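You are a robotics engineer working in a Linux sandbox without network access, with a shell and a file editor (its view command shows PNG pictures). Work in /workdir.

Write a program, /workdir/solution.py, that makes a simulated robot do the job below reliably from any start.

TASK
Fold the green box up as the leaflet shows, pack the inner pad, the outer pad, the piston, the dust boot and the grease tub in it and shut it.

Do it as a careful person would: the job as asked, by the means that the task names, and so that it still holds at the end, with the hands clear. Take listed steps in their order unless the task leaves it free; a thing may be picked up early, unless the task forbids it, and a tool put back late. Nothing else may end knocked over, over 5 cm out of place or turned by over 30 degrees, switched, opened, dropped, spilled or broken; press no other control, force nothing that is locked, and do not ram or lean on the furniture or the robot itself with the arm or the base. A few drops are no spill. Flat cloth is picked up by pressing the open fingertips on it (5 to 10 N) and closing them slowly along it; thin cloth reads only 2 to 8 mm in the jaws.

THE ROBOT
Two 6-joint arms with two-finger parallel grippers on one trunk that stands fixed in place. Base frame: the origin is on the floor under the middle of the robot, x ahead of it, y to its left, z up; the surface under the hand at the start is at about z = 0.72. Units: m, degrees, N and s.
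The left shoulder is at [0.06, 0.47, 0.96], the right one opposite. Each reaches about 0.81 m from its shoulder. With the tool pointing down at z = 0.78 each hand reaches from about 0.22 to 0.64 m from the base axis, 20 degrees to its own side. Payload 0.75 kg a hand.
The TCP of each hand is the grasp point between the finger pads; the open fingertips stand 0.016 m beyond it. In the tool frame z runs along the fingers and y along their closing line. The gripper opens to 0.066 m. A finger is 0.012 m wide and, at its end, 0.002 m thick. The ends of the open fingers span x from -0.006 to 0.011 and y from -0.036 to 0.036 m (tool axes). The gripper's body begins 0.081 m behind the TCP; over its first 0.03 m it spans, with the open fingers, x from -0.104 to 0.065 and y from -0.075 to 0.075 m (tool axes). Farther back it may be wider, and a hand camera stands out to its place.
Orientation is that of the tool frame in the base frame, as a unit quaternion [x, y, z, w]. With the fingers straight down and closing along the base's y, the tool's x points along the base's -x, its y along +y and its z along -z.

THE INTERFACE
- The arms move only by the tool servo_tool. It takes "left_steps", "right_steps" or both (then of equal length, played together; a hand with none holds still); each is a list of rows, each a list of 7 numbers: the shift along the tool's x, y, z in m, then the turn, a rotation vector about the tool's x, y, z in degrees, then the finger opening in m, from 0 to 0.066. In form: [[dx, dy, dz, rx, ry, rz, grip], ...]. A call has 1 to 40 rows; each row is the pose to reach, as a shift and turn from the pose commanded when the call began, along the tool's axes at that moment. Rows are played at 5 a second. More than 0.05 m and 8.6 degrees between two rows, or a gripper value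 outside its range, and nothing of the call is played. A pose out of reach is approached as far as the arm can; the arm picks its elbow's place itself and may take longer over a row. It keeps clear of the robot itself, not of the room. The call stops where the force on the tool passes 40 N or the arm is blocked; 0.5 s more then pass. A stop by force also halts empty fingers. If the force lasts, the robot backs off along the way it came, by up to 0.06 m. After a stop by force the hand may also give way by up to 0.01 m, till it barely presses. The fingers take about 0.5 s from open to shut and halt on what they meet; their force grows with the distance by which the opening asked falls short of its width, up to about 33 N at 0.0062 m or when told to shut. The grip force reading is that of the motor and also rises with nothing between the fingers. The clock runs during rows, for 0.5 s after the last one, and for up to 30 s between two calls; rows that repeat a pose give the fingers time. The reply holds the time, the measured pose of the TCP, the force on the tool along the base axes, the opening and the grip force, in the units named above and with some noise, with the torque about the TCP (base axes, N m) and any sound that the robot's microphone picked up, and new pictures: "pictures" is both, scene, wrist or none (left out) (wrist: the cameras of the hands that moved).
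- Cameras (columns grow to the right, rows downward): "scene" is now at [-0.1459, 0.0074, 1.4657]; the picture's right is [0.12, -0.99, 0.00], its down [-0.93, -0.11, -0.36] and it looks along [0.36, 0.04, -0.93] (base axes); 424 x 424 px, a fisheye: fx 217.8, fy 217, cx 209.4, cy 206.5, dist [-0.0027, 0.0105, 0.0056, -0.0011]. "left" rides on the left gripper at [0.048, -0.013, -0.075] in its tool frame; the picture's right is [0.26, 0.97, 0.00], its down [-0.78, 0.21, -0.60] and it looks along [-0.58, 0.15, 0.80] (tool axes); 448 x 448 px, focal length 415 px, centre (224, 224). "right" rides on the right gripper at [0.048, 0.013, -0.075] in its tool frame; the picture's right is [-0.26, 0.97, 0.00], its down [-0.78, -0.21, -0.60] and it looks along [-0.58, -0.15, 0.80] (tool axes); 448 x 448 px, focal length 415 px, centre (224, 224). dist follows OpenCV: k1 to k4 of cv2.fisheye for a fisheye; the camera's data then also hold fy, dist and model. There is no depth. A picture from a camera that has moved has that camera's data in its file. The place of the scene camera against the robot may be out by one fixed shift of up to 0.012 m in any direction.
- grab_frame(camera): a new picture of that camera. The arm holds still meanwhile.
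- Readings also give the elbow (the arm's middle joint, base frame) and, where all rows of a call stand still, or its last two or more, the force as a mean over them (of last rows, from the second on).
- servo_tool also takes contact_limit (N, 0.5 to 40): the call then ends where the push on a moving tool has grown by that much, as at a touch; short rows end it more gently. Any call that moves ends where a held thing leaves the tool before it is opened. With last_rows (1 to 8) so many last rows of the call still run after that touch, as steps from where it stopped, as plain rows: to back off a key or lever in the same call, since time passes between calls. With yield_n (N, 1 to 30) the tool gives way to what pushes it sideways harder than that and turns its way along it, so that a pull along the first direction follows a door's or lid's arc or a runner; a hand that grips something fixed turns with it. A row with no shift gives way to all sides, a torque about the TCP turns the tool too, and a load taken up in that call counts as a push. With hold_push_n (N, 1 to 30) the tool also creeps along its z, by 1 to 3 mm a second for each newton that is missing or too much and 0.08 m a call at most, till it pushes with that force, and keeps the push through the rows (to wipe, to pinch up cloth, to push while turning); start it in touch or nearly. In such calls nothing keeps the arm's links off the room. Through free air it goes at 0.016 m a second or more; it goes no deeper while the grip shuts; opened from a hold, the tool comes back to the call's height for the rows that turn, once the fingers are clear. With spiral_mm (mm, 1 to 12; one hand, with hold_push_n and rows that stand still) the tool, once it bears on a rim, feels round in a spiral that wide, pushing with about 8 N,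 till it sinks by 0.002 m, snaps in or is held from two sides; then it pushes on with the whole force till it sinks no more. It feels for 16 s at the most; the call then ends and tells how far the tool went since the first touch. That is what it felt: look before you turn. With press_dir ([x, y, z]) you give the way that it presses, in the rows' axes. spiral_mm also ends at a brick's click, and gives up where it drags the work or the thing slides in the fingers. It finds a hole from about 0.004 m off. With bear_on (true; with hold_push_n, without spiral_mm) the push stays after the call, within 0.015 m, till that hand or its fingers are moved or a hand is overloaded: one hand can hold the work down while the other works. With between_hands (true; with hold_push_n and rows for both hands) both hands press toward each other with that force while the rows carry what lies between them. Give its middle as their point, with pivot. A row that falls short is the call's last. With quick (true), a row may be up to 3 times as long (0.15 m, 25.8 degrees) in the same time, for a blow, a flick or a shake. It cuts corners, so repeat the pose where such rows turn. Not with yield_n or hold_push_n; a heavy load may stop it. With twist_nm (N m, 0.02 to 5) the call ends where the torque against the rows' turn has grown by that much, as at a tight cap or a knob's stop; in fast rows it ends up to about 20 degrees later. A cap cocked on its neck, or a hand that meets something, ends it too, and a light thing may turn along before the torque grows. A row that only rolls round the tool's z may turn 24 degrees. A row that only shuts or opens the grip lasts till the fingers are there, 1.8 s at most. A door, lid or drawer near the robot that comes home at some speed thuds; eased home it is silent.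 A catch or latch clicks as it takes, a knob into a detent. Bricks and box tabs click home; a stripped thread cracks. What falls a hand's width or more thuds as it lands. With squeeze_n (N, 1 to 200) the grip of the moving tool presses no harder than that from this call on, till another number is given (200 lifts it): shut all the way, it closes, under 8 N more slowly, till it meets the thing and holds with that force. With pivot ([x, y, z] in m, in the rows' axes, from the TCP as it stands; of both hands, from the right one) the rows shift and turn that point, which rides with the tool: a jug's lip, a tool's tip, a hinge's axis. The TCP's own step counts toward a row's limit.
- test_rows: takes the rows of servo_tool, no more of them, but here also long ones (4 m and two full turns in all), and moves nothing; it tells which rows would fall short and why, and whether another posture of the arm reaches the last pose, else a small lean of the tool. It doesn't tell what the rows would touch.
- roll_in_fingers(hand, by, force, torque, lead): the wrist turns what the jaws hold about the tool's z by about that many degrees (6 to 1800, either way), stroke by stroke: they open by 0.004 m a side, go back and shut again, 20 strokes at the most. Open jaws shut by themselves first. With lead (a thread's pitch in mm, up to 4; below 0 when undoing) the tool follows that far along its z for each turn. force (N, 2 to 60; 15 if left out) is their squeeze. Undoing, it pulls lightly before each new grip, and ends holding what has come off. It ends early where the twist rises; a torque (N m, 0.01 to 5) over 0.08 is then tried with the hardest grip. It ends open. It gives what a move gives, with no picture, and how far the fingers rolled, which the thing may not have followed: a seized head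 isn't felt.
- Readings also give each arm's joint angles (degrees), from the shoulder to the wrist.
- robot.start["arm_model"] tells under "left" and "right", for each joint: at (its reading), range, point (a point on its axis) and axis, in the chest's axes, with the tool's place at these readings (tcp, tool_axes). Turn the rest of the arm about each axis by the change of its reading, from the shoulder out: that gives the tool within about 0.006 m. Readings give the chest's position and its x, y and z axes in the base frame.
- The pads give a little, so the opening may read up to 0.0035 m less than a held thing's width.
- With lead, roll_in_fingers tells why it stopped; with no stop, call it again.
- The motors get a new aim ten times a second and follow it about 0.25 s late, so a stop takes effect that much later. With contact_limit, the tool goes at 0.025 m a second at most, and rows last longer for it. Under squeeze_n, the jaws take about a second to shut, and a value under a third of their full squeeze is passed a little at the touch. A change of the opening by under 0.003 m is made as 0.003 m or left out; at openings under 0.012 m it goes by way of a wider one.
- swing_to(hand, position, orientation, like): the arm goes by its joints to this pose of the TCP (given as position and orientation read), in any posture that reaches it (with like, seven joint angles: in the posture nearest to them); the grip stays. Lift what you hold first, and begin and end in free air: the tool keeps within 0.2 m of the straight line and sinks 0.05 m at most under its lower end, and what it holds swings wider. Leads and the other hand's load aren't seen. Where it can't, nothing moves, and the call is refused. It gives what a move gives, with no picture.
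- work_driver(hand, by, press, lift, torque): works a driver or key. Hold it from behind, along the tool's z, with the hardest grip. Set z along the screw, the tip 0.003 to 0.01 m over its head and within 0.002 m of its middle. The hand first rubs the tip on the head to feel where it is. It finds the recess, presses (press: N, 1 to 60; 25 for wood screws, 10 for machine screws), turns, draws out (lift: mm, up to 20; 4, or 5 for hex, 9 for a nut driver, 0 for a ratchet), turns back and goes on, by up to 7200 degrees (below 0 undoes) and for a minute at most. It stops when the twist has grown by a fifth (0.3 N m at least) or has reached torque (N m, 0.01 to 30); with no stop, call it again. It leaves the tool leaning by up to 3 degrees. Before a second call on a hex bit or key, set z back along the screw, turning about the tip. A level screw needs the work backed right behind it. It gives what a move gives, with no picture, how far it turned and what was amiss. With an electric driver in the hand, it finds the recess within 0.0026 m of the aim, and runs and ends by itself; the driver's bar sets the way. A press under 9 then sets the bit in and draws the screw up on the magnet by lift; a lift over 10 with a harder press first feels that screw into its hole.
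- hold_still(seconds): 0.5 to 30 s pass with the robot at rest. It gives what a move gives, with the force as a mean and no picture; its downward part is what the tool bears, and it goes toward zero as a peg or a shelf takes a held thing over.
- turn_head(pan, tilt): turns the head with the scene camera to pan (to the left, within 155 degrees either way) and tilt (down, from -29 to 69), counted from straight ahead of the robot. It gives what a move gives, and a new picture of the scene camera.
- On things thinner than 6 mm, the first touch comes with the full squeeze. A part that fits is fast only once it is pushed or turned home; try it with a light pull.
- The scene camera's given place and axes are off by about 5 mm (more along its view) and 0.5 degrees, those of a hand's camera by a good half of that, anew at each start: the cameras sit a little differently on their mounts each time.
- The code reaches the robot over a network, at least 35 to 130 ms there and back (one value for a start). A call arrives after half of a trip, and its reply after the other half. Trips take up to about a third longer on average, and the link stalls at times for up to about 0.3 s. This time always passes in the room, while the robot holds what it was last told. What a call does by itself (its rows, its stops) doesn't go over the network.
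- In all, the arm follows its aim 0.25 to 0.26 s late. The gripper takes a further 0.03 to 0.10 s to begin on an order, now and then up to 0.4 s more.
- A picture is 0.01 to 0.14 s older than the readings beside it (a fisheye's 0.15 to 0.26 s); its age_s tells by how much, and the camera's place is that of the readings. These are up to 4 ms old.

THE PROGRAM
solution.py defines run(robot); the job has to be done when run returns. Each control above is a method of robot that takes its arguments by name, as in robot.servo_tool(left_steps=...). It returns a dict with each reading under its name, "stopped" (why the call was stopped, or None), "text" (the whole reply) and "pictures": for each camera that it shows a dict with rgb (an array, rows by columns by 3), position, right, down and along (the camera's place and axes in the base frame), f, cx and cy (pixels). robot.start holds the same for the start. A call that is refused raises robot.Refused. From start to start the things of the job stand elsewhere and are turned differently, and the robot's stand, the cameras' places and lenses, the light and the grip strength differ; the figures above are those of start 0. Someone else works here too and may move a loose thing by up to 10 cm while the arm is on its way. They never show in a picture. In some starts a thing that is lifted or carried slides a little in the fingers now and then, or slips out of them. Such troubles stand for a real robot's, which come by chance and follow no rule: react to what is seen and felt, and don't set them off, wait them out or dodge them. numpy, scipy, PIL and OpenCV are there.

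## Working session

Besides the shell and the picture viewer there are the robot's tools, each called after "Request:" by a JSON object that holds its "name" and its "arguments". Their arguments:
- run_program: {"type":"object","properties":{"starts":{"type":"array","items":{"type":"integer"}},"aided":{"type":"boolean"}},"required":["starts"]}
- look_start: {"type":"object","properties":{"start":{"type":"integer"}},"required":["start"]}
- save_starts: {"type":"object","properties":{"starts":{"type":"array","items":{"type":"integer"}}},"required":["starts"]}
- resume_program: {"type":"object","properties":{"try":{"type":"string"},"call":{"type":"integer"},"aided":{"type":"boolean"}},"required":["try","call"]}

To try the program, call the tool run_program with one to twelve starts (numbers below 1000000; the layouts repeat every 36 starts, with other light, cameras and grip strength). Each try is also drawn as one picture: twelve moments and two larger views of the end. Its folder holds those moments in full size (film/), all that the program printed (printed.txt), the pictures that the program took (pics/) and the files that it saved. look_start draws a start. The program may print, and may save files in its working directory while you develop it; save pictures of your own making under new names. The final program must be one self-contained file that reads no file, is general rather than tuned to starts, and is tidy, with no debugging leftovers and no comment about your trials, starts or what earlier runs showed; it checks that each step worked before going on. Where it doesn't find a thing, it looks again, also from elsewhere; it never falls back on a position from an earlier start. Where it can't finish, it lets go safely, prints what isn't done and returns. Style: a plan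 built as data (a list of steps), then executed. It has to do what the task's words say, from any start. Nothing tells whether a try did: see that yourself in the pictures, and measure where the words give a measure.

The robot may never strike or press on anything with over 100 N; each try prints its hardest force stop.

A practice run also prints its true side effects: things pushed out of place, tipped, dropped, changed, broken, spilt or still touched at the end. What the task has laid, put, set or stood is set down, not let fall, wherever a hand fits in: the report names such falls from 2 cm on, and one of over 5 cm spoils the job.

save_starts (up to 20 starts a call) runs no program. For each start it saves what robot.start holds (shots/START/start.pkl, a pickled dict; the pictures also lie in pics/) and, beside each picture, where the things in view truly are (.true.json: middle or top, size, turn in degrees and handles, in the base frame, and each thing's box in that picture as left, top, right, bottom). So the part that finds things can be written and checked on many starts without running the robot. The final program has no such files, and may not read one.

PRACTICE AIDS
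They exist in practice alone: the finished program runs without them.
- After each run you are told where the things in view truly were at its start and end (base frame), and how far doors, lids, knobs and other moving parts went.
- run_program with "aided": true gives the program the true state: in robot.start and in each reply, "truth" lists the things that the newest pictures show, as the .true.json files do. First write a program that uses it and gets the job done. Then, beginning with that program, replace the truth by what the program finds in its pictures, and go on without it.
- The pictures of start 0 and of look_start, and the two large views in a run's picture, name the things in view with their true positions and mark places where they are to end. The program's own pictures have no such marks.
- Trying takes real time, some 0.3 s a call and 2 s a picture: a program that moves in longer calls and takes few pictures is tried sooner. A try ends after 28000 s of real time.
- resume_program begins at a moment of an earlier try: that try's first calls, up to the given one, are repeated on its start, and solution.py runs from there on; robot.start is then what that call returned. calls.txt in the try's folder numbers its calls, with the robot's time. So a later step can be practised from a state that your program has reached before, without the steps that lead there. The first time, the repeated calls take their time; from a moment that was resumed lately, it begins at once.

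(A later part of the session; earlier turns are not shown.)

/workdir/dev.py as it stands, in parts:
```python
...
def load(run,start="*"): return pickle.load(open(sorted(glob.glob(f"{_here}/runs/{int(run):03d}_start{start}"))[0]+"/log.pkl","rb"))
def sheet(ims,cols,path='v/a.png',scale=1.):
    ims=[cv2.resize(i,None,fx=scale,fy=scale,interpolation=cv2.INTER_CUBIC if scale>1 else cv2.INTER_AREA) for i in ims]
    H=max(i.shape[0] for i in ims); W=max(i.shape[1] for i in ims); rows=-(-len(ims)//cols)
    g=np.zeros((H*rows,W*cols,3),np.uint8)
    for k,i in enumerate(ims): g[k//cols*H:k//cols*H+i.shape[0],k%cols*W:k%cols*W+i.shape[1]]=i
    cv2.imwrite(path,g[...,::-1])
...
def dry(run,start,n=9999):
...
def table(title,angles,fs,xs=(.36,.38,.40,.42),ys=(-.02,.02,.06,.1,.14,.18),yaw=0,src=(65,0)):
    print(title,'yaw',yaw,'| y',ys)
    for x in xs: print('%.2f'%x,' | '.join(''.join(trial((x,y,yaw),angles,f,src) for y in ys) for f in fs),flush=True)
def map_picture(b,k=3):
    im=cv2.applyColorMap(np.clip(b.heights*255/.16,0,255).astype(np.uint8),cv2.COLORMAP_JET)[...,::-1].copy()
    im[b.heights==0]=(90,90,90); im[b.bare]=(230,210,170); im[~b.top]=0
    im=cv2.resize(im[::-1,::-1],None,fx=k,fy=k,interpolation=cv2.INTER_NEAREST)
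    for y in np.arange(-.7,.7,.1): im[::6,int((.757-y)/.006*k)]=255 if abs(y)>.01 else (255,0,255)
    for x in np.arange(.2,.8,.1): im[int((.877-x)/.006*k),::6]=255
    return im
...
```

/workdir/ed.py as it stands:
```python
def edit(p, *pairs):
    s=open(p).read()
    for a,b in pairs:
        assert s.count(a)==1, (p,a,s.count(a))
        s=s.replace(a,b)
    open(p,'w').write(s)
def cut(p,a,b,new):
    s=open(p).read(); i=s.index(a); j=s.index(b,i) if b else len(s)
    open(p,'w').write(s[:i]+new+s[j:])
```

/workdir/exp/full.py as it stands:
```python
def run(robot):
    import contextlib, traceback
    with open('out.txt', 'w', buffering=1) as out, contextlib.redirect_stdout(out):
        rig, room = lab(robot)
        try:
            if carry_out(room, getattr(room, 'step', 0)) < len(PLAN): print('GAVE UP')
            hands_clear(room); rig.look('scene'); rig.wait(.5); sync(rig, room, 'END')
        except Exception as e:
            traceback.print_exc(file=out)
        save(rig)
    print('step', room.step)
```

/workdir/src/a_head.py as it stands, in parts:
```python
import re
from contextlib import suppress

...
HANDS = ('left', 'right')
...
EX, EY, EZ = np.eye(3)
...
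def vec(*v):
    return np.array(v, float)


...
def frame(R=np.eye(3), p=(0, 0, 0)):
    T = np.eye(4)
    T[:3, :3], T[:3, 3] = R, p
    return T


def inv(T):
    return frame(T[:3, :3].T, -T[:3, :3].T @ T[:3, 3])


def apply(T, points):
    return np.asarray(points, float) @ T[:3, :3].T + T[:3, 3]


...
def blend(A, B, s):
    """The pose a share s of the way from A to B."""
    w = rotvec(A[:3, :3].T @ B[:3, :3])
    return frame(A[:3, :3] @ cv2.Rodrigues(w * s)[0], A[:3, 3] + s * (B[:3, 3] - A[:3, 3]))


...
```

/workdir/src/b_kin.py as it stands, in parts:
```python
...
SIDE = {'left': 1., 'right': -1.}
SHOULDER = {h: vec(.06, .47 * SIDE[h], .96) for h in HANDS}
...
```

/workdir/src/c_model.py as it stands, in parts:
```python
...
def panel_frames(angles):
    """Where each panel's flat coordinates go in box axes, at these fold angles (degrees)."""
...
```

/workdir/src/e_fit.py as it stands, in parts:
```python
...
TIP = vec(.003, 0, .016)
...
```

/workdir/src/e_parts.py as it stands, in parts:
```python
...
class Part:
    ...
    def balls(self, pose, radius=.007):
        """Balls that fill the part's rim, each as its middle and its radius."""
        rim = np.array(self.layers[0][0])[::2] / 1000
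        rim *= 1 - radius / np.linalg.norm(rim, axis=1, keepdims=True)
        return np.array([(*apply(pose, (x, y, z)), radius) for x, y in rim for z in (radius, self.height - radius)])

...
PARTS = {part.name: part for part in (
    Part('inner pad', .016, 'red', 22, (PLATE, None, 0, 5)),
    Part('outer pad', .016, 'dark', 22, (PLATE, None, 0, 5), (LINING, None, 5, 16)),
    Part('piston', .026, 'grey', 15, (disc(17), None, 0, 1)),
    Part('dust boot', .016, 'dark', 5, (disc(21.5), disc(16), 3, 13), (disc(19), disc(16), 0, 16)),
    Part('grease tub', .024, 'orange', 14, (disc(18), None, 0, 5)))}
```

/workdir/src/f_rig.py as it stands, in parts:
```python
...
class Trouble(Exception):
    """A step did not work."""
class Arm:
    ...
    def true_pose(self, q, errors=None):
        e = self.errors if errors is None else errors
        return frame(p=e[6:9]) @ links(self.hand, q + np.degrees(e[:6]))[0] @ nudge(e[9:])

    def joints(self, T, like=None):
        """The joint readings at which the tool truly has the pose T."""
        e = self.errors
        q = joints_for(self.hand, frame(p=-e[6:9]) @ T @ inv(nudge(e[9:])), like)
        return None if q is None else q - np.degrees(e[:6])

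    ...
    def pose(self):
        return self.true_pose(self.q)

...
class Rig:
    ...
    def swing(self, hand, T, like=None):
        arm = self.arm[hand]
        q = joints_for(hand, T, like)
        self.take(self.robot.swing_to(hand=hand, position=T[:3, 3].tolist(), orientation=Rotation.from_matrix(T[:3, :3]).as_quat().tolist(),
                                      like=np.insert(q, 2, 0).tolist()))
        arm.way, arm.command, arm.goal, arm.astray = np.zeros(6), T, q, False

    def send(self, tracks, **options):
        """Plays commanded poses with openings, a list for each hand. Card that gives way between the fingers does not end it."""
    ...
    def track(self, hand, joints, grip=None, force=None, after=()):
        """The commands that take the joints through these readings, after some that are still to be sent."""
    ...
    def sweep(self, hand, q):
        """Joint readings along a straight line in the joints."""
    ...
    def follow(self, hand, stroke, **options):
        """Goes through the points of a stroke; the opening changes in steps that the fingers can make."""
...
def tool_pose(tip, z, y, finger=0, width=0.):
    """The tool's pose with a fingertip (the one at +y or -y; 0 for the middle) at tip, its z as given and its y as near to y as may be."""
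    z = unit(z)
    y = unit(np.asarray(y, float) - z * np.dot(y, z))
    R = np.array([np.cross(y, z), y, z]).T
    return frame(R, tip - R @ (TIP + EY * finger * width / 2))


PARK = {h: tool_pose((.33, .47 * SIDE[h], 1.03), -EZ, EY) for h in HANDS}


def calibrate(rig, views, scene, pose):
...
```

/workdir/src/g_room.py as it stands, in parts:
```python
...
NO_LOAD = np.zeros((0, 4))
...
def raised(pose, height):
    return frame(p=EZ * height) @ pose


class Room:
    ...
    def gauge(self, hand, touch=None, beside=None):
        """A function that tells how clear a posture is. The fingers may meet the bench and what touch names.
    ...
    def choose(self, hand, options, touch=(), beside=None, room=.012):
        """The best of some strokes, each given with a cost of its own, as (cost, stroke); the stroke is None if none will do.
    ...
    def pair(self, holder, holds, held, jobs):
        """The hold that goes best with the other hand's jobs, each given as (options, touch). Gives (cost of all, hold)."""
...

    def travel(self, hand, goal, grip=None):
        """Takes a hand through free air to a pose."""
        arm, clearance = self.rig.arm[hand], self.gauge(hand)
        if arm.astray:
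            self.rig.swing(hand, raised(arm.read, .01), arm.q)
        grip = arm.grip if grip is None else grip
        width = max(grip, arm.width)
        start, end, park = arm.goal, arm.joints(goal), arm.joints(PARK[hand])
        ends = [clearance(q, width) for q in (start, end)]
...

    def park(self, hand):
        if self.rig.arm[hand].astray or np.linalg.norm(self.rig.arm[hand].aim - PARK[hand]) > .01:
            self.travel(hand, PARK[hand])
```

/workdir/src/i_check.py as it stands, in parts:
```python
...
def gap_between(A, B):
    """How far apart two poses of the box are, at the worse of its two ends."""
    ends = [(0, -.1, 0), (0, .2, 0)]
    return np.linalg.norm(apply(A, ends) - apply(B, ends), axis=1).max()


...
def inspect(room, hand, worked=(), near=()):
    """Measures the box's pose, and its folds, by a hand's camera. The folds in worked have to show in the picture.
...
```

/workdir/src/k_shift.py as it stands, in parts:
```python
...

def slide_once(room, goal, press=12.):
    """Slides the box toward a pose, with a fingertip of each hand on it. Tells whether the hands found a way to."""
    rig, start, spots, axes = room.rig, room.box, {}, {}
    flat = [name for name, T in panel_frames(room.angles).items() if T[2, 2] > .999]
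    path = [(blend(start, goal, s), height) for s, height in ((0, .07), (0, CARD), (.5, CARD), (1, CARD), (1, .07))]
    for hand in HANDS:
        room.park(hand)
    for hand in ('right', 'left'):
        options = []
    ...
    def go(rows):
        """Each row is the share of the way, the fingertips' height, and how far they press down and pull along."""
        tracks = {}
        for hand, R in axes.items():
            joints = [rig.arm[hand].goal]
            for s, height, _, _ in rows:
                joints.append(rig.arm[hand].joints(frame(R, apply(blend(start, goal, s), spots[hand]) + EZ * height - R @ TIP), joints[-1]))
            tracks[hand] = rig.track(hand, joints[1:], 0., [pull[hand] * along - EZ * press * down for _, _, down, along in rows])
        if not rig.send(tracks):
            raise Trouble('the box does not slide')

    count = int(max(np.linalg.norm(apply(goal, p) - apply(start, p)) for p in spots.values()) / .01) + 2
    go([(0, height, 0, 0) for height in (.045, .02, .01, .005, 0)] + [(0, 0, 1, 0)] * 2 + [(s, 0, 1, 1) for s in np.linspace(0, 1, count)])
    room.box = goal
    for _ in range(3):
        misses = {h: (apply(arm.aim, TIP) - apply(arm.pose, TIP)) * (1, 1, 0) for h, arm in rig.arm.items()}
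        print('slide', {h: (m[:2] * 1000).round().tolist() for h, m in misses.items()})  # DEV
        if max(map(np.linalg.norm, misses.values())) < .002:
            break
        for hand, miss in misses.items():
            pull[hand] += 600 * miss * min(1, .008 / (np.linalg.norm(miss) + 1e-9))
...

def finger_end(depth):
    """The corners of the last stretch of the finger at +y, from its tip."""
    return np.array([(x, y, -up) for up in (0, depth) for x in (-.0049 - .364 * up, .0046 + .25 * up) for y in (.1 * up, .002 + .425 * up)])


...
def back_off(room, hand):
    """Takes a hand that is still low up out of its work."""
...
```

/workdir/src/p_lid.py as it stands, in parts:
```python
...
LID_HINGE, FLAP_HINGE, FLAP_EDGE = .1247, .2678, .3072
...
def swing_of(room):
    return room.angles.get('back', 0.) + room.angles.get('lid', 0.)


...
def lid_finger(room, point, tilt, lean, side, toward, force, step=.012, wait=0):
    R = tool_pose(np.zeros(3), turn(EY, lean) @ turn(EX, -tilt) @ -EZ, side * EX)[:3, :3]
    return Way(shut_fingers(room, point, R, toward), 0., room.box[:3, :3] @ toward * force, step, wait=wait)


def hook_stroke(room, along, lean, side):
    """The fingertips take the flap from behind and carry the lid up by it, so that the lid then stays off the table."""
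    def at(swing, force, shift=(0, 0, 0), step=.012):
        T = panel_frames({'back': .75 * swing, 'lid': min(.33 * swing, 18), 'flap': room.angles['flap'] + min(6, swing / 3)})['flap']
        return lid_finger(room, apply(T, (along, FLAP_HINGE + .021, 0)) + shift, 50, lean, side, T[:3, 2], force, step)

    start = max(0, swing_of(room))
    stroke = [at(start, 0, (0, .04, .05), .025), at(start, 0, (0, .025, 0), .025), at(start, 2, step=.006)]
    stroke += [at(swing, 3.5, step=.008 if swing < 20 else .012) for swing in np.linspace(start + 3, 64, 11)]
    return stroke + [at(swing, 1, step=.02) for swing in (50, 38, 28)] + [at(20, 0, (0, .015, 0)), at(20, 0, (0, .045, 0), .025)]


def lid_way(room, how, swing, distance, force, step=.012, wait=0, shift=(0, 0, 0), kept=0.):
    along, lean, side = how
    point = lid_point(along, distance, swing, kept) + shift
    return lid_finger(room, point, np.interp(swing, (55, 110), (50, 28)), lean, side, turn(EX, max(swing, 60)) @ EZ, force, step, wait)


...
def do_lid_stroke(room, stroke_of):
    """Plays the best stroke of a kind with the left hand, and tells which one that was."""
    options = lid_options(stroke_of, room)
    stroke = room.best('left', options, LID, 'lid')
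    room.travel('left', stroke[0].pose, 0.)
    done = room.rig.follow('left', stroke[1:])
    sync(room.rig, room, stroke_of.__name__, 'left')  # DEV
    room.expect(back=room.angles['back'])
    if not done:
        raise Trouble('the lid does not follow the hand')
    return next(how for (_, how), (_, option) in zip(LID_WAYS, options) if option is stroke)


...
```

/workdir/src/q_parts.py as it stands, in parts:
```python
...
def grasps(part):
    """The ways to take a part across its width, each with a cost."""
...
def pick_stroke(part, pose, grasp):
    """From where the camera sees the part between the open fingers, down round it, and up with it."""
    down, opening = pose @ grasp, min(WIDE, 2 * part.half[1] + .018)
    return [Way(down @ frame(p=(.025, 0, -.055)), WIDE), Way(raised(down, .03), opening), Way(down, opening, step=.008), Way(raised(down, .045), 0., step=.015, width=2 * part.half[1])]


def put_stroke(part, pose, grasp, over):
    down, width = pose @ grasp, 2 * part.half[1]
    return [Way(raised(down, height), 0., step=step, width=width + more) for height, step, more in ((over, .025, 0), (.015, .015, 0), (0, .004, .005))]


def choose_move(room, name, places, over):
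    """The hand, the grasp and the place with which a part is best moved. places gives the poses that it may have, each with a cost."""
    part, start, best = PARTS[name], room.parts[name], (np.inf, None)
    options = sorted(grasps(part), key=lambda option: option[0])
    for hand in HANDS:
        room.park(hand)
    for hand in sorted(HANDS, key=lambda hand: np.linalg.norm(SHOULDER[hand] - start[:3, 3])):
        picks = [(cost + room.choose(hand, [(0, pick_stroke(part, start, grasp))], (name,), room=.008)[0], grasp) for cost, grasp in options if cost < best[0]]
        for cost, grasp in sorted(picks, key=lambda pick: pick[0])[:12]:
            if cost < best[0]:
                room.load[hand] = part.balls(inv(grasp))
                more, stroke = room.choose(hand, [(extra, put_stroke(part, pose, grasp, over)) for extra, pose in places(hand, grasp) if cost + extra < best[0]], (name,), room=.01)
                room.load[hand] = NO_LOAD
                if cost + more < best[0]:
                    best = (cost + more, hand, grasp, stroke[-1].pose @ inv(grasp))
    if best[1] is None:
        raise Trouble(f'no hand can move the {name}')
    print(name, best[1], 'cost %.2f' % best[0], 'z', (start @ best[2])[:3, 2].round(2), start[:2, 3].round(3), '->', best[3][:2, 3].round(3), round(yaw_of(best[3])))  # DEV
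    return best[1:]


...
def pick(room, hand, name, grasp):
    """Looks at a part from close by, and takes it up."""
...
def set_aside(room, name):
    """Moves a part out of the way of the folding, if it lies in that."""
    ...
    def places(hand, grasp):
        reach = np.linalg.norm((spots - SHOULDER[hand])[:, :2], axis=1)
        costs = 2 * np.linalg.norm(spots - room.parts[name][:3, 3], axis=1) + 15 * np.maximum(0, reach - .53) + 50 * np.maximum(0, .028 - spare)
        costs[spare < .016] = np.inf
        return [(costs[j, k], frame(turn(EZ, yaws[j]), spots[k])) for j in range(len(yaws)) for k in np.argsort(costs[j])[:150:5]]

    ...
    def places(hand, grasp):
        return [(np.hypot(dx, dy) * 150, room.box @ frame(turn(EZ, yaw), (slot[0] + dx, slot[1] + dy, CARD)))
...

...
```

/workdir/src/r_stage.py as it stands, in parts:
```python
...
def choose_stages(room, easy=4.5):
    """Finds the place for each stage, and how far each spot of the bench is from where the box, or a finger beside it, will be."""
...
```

```bash
cd /workdir; cut -c1-130 runs/070_start21/out.txt | tail -22 | head -14; cat > /tmp/m2.py <<'EOF'
import sys; sys.path.insert(0,'/workdir')
import dev; from dev import *
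ims=[]
for a in sys.argv[1:]:
    r,s=map(int,a.split(':')); rig,room=dry(r,s); st=dict(room.stages)
    for h,a in rig.arm.items(): a.q=a.goal=a.joints(PARK[h])
    choose_stages(room); b=room.bench; k=4
    im=map_picture(b,k); m=cv2.resize((room.work_area<.022)[::-1,::-1].astype(np.uint8),None,fx=k,fy=k,interpolation=0)>0; im[m]=im[m]*.6+vec(0,100,0)
    for n,p in room.parts.items():
        P=apply(p,np.c_[np.array(PARTS[n].layers[0][0])/1000,np.zeros(len(PARTS[n].layers[0][0]))]); cv2.polylines(im,[np.int32(np.c_[(.757-P[:,1])/.006*k,(.877-P[:,0])/.006*k])],True,(255,0,255),2)
    for h in HANDS: cv2.circle(im,(int((.757-SHOULDER[h][1])/.006*k),int((.877-.06)/.006*k)),int(.6/.006*k),(255,255,255),1)
    ims.append(im[:,100:-130])
sheet(ims,2)
EOF
python3 /tmp/m2.py 70:2 70:21 | tr '\n' ' '
```

```text
75 down       tip -268 -472 4.3 miss 2.5 -0.0 1.4 F -14 11 8 w 41.3 g 20 |  | 317 207 721 y55 t0
put inner pad 0.93 (array([-0.6,  7.2]), 1)
== 4 clear the outer pad out of the way | call 79 t 143
outer pad left cost 4.79 z [ 0.09 -0.06 -0.99] [0.475 0.025] -> [0.268 0.556] -105
clear the outer pad out of the way: the left hand finds no free way
== 4 clear the outer pad out of the way | call 83 t 156
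outer pad left cost 4.92 z [ 0.09 -0.06 -0.99] [0.476 0.025] -> [0.268 0.556] -105
clear the outer pad out of the way: the left hand finds no free way
== 4 clear the outer pad out of the way | call 86 t 166
outer pad left cost 4.90 z [ 0.09 -0.06 -0.99] [0.476 0.025] -> [0.268 0.556] -105
clear the outer pad out of the way: the left hand finds no free way
== 4 clear the outer pad out of the way | call 89 t 176
outer pad left cost 4.90 z [ 0.09 -0.06 -0.99] [0.476 0.025] -> [0.268 0.556] -105
clear the outer pad out of the way: the left hand finds no free way
stage side [0.36 0.11] cost 4.5 stage ears [0.417 0.06 ] cost 4.5 stage front [0.376 0.032] cost 6.1 stage wings [ 0.397 -0.067] cost 7.3 stage lid [ 0.368 -0.01 ] cost 5.1 stage side [0.36 0.11] cost 4.5 stage ears [0.417 0.06 ] cost 4.5 stage front [0.32 0.06] cost 4.5 stage wings [ 0.397 -0.095] cost 4.5 stage lid [ 0.34 -0.01] cost 4.5 
```

View /workdir/v/a.png

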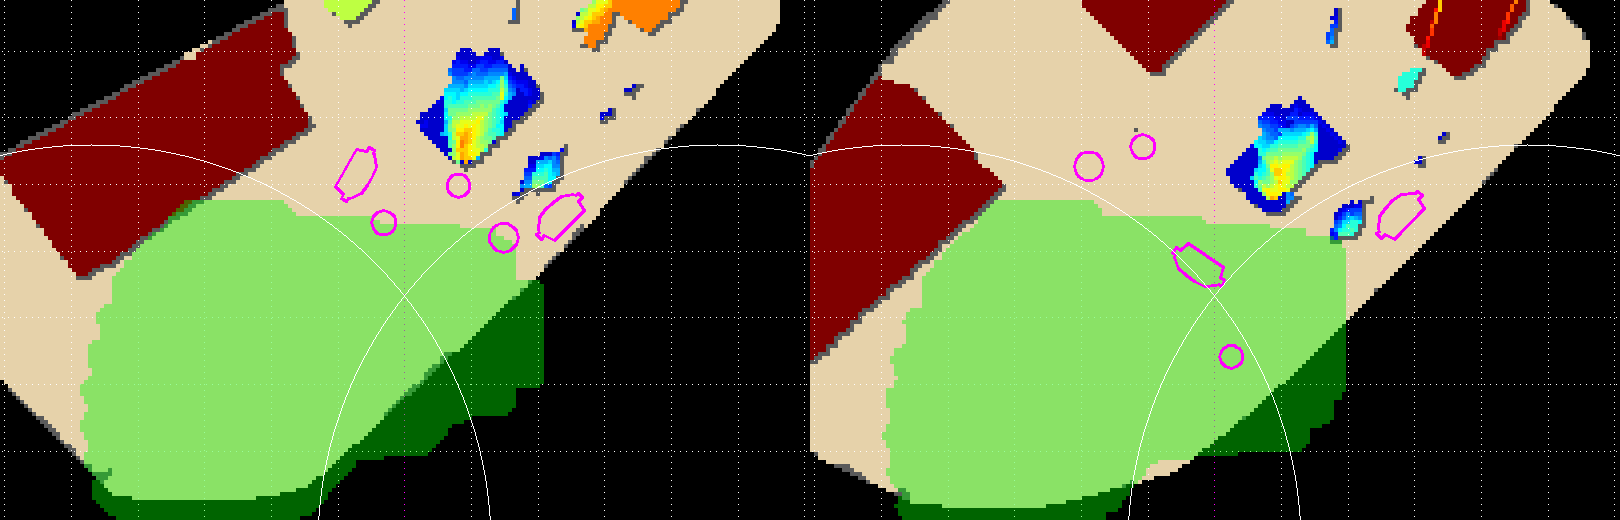

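```bash
cd /workdir; cat > /tmp/q1.py <<'EOF'
import sys; sys.path.insert(0,'/workdir')
import dev; from dev import *
rig,room=dry(70,2)
choose_stages(room)
def fake(room,name,places,over):
    part,start=PARTS[name],room.parts[name]
    for hand in HANDS:
        picks=sorted([(cost + room.choose(hand, [(0, pick_stroke(part, start, grasp))], (name,), room=.008)[0], k, grasp) for k,(cost, grasp) in enumerate(grasps(part))])
        P=places(hand,picks[0][2]); P=[p for p in P if p[0]<99]
        print(name,hand,[round(p[0],1) for p in picks[:14]],len(P),sorted({(round(c,1),*p[:2,3].round(2).tolist()) for c,p in P})[:12])
    h,g,p=choose_move(room,name,places,over); room.parts[name]=p
dev.move_part=fake
for n in PARTS:
    try: set_aside(room,n)
    except Trouble as e: print(e)
EOF
python3 /tmp/q1.py | grep -v ^stage | cut -c1-420
```

```text
dust boot left [inf, inf, inf, inf, inf, inf, np.float64(inf), np.float64(inf), np.float64(inf), inf, inf, inf, np.float64(inf), np.float64(inf)] 360 [(np.float64(1.3), 0.41, 0.51), (np.float64(1.4), 0.35, 0.52), (np.float64(1.4), 0.35, 0.56), (np.float64(1.4), 0.38, 0.53), (np.float64(1.4), 0.39, 0.52), (np.float64(1.4), 0.39, 0.56), (np.float64(1.4), 0.41, 0.54), (np.float64(1.4), 0.41, 0.56), (np.float64(1.4), 0.4
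dust boot right [np.float64(0.5), np.float64(0.5), np.float64(0.5), np.float64(0.5), np.float64(0.5), np.float64(0.6), np.float64(0.6), np.float64(0.6), np.float64(0.6), np.float64(0.6), np.float64(0.6), np.float64(0.7), np.float64(0.7), np.float64(0.7)] 360 [(np.float64(1.5), 0.64, -0.3), (np.float64(1.9), 0.64, -0.28), (np.float64(2.3), 0.66, -0.33), (np.float64(3.0), 0.71, -0.38), (np.float64(3.2), 0.75, -0.4), (n
no hand can move the dust boot
grease tub left [np.float64(2.7), np.float64(2.8), np.float64(2.8), np.float64(2.9), np.float64(2.9), np.float64(3.2), np.float64(3.3), np.float64(3.4), np.float64(3.4), np.float64(3.5), np.float64(3.5), np.float64(3.6), np.float64(3.8), np.float64(4.0)] 360 [(np.float64(1.0), 0.38, 0.52), (np.float64(1.0), 0.41, 0.51), (np.float64(1.0), 0.41, 0.52), (np.float64(1.0), 0.44, 0.54), (np.float64(1.1), 0.32, 0.54), (np.f
grease tub right [np.float64(4.5), np.float64(4.6), np.float64(5.7), np.float64(5.7), np.float64(5.7), np.float64(5.8), np.float64(5.8), np.float64(5.9), np.float64(6.2), np.float64(6.3), np.float64(6.3), np.float64(6.4), np.float64(7.6), np.float64(7.7)] 360 [(np.float64(1.8), 0.63, -0.3), (np.float64(2.0), 0.64, -0.28), (np.float64(2.2), 0.65, -0.28), (np.float64(2.6), 0.58, -0.01), (np.float64(2.7), 0.59, -0.01), 
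grease tub left cost 3.67 z [ 0.5  -0.29 -0.82] [0.543 0.031] -> [0.412 0.508] 60
```

```bash
cd /workdir; python3 - <<'EOF'
from ed import *
cut('src/p_lid.py','def hook_stroke','def lid_way','''def hook_stroke(room, along, lean, side):
    """The fingertips press the flap upright from behind and carry the lid up by it, so that the lid then stays off the table."""
    def at(swing, flap, force, shift=(0, 0, 0), step=.012):
        T = panel_frames({'back': .75 * swing, 'lid': min(.33 * swing, 18), 'flap': flap})['flap']
        return lid_finger(room, apply(T, (along, FLAP_HINGE + .016, 0)) + shift, 50, lean, side, T[:3, 2], force, step)

    start, free = max(0, swing_of(room)), room.angles['flap']
    stroke = [at(start, free, 0, (0, .04, .05), .025), at(start, free, 0, (0, .025, 0), .025), at(start, free, 2, step=.006), at(start, 85, 5, step=.004)]
    stroke += [at(swing, 92, np.interp(swing, (20, 60), (6, 3.5)), step=.008 if swing < 20 else .012) for swing in np.linspace(start + 3, 64, 11)]
    return stroke + [at(swing, free, 0, step=.02) for swing in (55, 42, 30)] + [at(20, free, 0, (0, .015, 0)), at(20, free, 0, (0, .045, 0), .025)]


''')
edit('src/p_lid.py',("    done = room.rig.follow('left', stroke[1:])\n","""    done = room.rig.follow('left', stroke[1:])
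"""))
edit('src/k_shift.py',("def slide_once(room, goal, press=12.):","def slide_once(room, goal, press):"),
 ("""        if not rig.send(tracks):
            raise Trouble('the box does not slide')
""","""        return rig.send(tracks)
"""))
cut('src/k_shift.py',"    go([(0, height, 0, 0) for height","def finger_end",'''    slid = go([(0, height, 0, 0) for height in (.045, .02, .01, .005, 0)] + [(0, 0, 1, 0)] * 2 + [(s, 0, 1, 1) for s in np.linspace(0, 1, count)])
    for _ in range(3):
        misses = {h: (apply(arm.aim, TIP) - apply(arm.pose, TIP)) * (1, 1, 0) for h, arm in rig.arm.items()}
        print('slide', {h: (m[:2] * 1000).round().tolist() for h, m in misses.items()})  # DEV
        if not slid or max(map(np.linalg.norm, misses.values())) < .002:
            break
        for hand, miss in misses.items():
            pull[hand] += 600 * miss * min(1, .008 / (np.linalg.norm(miss) + 1e-9))
        slid = go([(1, 0, 1, 1)] * 2)
    room.box = min((blend(start, goal, s) for s in np.linspace(0, 1, 41)),
                   key=lambda box: sum(np.linalg.norm(apply(box, spots[h]) - apply(arm.pose, TIP)) for h, arm in rig.arm.items()))
    if not (slid and go([(1, 0, 1, 0), (1, 0, .4, 0), (1, .01, 0, 0), (1, .035, 0, 0), (1, .07, 0, 0)])):
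        for hand in HANDS:
            back_off(room, hand)
    return True


def slide(room, stage, within):
    """Brings the box to a stage if it is not within reach of that, and measures where it has got to."""
    goal = room.stages[stage]
    for limit, press in ((within, 10.5), (.005, 9), (.008, 9), (.012, 7.5)):
        if gap_between(room.box, goal) < limit or not slide_once(room, goal, press):
            return
        room.park('right')
        inspect(room, 'left', near=('lid',) if stage == 'wings' else ('floor',))
    if gap_between(room.box, goal) > .02:
        raise Trouble('the box does not get to its place')


''')
cut('src/g_room.py',"    def travel(self","    def park(",'''    def route(self, hand, start, end, width):
        """Postures that lead through free air from one to another; None if there is no such way."""
        arm, clearance = self.rig.arm[hand], self.gauge(hand)
        ends = min(clearance(q, width) for q in (start, end))

        def lifted(q, height):
            return arm.joints(frame(p=(0, SIDE[hand] * height[1], height[0])) @ arm.true_pose(q), q)

        def worst(route):
            legs = [a + (b - a) * s for a, b in zip(route, route[1:]) for s in np.linspace(0, 1, 3 + int(np.abs(b - a).max() / 5))]
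            return min(clearance(q, width) for q in legs)

        def routes():
            yield [start, end]
            for via in ([], *([np.r_[arm.joints(pose)[:5], (start[5] + end[5]) / 2]] for pose in (PARK[hand], DRAWN_IN[hand]))):
                for height in ((.04, 0), (.06, .05), (.1, .02), (.1, .1), (.16, .08), (.14, .18)):
                    yield [start, lifted(start, height), *via, lifted(end, height), end]

        best = (-np.inf, None)
        for route in routes():
            if min(map(slack, route[1:])) > 1:
                best = max(best, (worst(route), route), key=lambda pair: pair[0])
                if best[0] > min(.02, ends - .001):
                    break
        return best[1] if best[0] >= min(.003, ends - .002) else None

    def travel(self, hand, goal, grip=None):
        """Takes a hand through free air to a pose."""
        arm = self.rig.arm[hand]
        if arm.astray:
            self.rig.swing(hand, raised(arm.read, .01), arm.q)
        grip = arm.grip if grip is None else grip
        route, rows = self.route(hand, arm.goal, arm.joints(goal), max(grip, arm.width)), []
        if route is None:
            raise Trouble(f'the {hand} hand finds no free way')
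        for q in route[1:]:
            rows += self.rig.track(hand, self.rig.sweep(hand, q), grip, after=rows)
        if not self.rig.send({hand: rows}):
            raise Trouble(f'the {hand} hand was stopped on its way')

''')
edit('src/f_rig.py',("PARK = {h: tool_pose((.33, .47 * SIDE[h], 1.03), -EZ, EY) for h in HANDS}\n",
 "PARK = {h: tool_pose((.33, .47 * SIDE[h], 1.03), -EZ, EY) for h in HANDS}\nDRAWN_IN = {h: tool_pose((.27, .3 * SIDE[h], .92), -EZ, EY) for h in HANDS}\n"))
cut('src/q_parts.py',"        for cost, grasp in sorted(picks","    if best[1] is None",'''        arm, tried = room.rig.arm[hand], Counter()
        for cost, grasp in sorted(picks, key=lambda pick: pick[0]):
            slant = int(np.degrees(np.arccos(-grasp[2, 2])) / 9)
            tried[slant] += 1
            if cost < best[0] and tried[slant] <= 6:
                room.load[hand] = part.balls(inv(grasp))
                more, stroke = room.choose(hand, [(extra, put_stroke(part, pose, grasp, over)) for extra, pose in places(hand, grasp) if cost + extra < best[0]], (name,), room=.01)
                room.parts = others
                if cost + more < best[0] and room.route(hand, arm.joints(raised(start @ grasp, .045)), arm.joints(stroke[0].pose), 2 * part.half[1]):
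                    best = (cost + more, hand, grasp, stroke[-1].pose @ inv(grasp))
                room.load[hand], room.parts = NO_LOAD, others | {name: start}
''')
edit('src/q_parts.py',("    options = sorted(grasps(part), key=lambda option: option[0])\n","    options, others = sorted(grasps(part), key=lambda option: option[0]), {other: pose for other, pose in room.parts.items() if other != name}\n"))
edit('src/a_head.py',("from contextlib","from collections import Counter\nfrom contextlib"))
EOF
grep -n "def slack" -A4 src/b_kin.py; (python3 /tmp/d1.py 70 2 > /tmp/o1.txt 2>&1 & python3 /tmp/d1.py 70 21 > /tmp/o2.txt 2>&1; wait); for f in /tmp/o1.txt /tmp/o2.txt; do grep -h -- '->\|: \|Error\|no way' $f | grep -v '^slide' | cut -c1-120 | uniq -c; grep pair $f | cut -c11-15 | tr '\n' ' '; tail -1 $f; done; ./build.sh exp/full.py 70:0:679
```

```text
47:def slack(q):
48-    """How many degrees the joints have left to their limits; a nearly straight elbow or wrist counts as a limit."""
49-    return -90. if q is None else min((q - Q_LOW).min(), (Q_HIGH - q).min(), q[2] - ELBOW_SET - 10, abs(q[4]) - 9)
50-
51-
      1 inner pad right cost 3.59 z [ 0.26  0.39 -0.88] [ 0.485 -0.07 ] -> [ 0.556 -0.236] -45
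      1 dust boot right cost 3.01 z [ 0.33 -0.09 -0.94] [ 0.52  -0.149] -> [ 0.64  -0.296] 60
      1 grease tub left cost 3.67 z [ 0.5  -0.29 -0.82] [0.543 0.031] -> [0.412 0.508] 60
      1 inner pad right cost 7.22 z [ 0.3  -0.17 -0.94] [ 0.556 -0.236] -> [ 0.325 -0.024] 180
      6 pack the outer pad: no hand can move the outer pad
0.10  0.14  3.34  3.97  0.06  4.34  3.55  4.55  1.31  4.16  3.88  3.14  21 627.0 205.21398639678955
      1 inner pad right cost 0.49 z [ 0.  0. -1.] [ 0.438 -0.103] -> [ 0.556 -0.284] -45
      1 outer pad left cost 4.79 z [ 0.09 -0.06 -0.99] [0.475 0.025] -> [0.268 0.556] -105
      1 piston right cost 0.86 z [ 0.  0. -1.] [ 0.342 -0.025] -> [ 0.484 -0.236] -30
      1 inner pad right cost 1.87 z [ 0.  0. -1.] [ 0.556 -0.284] -> [ 0.297 -0.024] 0
      1 outer pad left cost 6.95 z [-0.01  0.36 -0.93] [0.268 0.556] -> [0.308 0.034] 0
      1 piston right cost 0.85 z [-0.15 -0.09 -0.98] [ 0.484 -0.236] -> [ 0.409 -0.002] 135
      1 dust boot left cost 5.14 z [ 0.45 -0.12 -0.88] [0.627 0.189] -> [ 0.369 -0.028] 0
      1 grease tub left cost 9.86 z [ 0.47 -0.35 -0.81] [0.657 0.108] -> [0.374 0.024] 15
0.10  0.29  3.34  3.97  0.06  3.38  2.98  3.40  1.26  3.17  3.40  2.07  1.01  26 697.0 76.93271112442017try 070_start0 call 679
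```

```bash
cd /workdir && ls src exp runs | tail -60 && wc -l src/*.py
```

```text
056_start34
057_start34
058_start34
059_start34
060_start34
061_start34
062_start34
063_start34
064_start0
064_start21
064_start29
064_start7
065_start0
065_start17
065_start2
065_start24
066_start0
066_start17
066_start29
066_start7
067_start0
068_start0
069_start0
069_start10
069_start14
069_start17
069_start20
069_start26
069_start3
069_start34
070_start0
070_start14
070_start17
070_start2
070_start20
070_start21
070_start26
070_start5
070_start9

src:
a_head.py
b_kin.py
c_model.py
d_see.py
e_fit.py
e_parts.py
f_map.py
f_rig.py
g_room.py
h_survey.py
i_check.py
k_shift.py
m_crease.py
n_ears.py
o_front.py
p_lid.py
q_parts.py
r_stage.py
s_plan.py
    65 src/a_head.py
    51 src/b_kin.py
    48 src/c_model.py
   159 src/d_see.py
   151 src/e_fit.py
   110 src/e_parts.py
    92 src/f_map.py
   302 src/f_rig.py
   177 src/g_room.py
    99 src/h_survey.py
   132 src/i_check.py
   130 src/k_shift.py
   152 src/m_crease.py
   121 src/n_ears.py
   195 src/o_front.py
   168 src/p_lid.py
   199 src/q_parts.py
    57 src/r_stage.py
    90 src/s_plan.py
  2498 total
```

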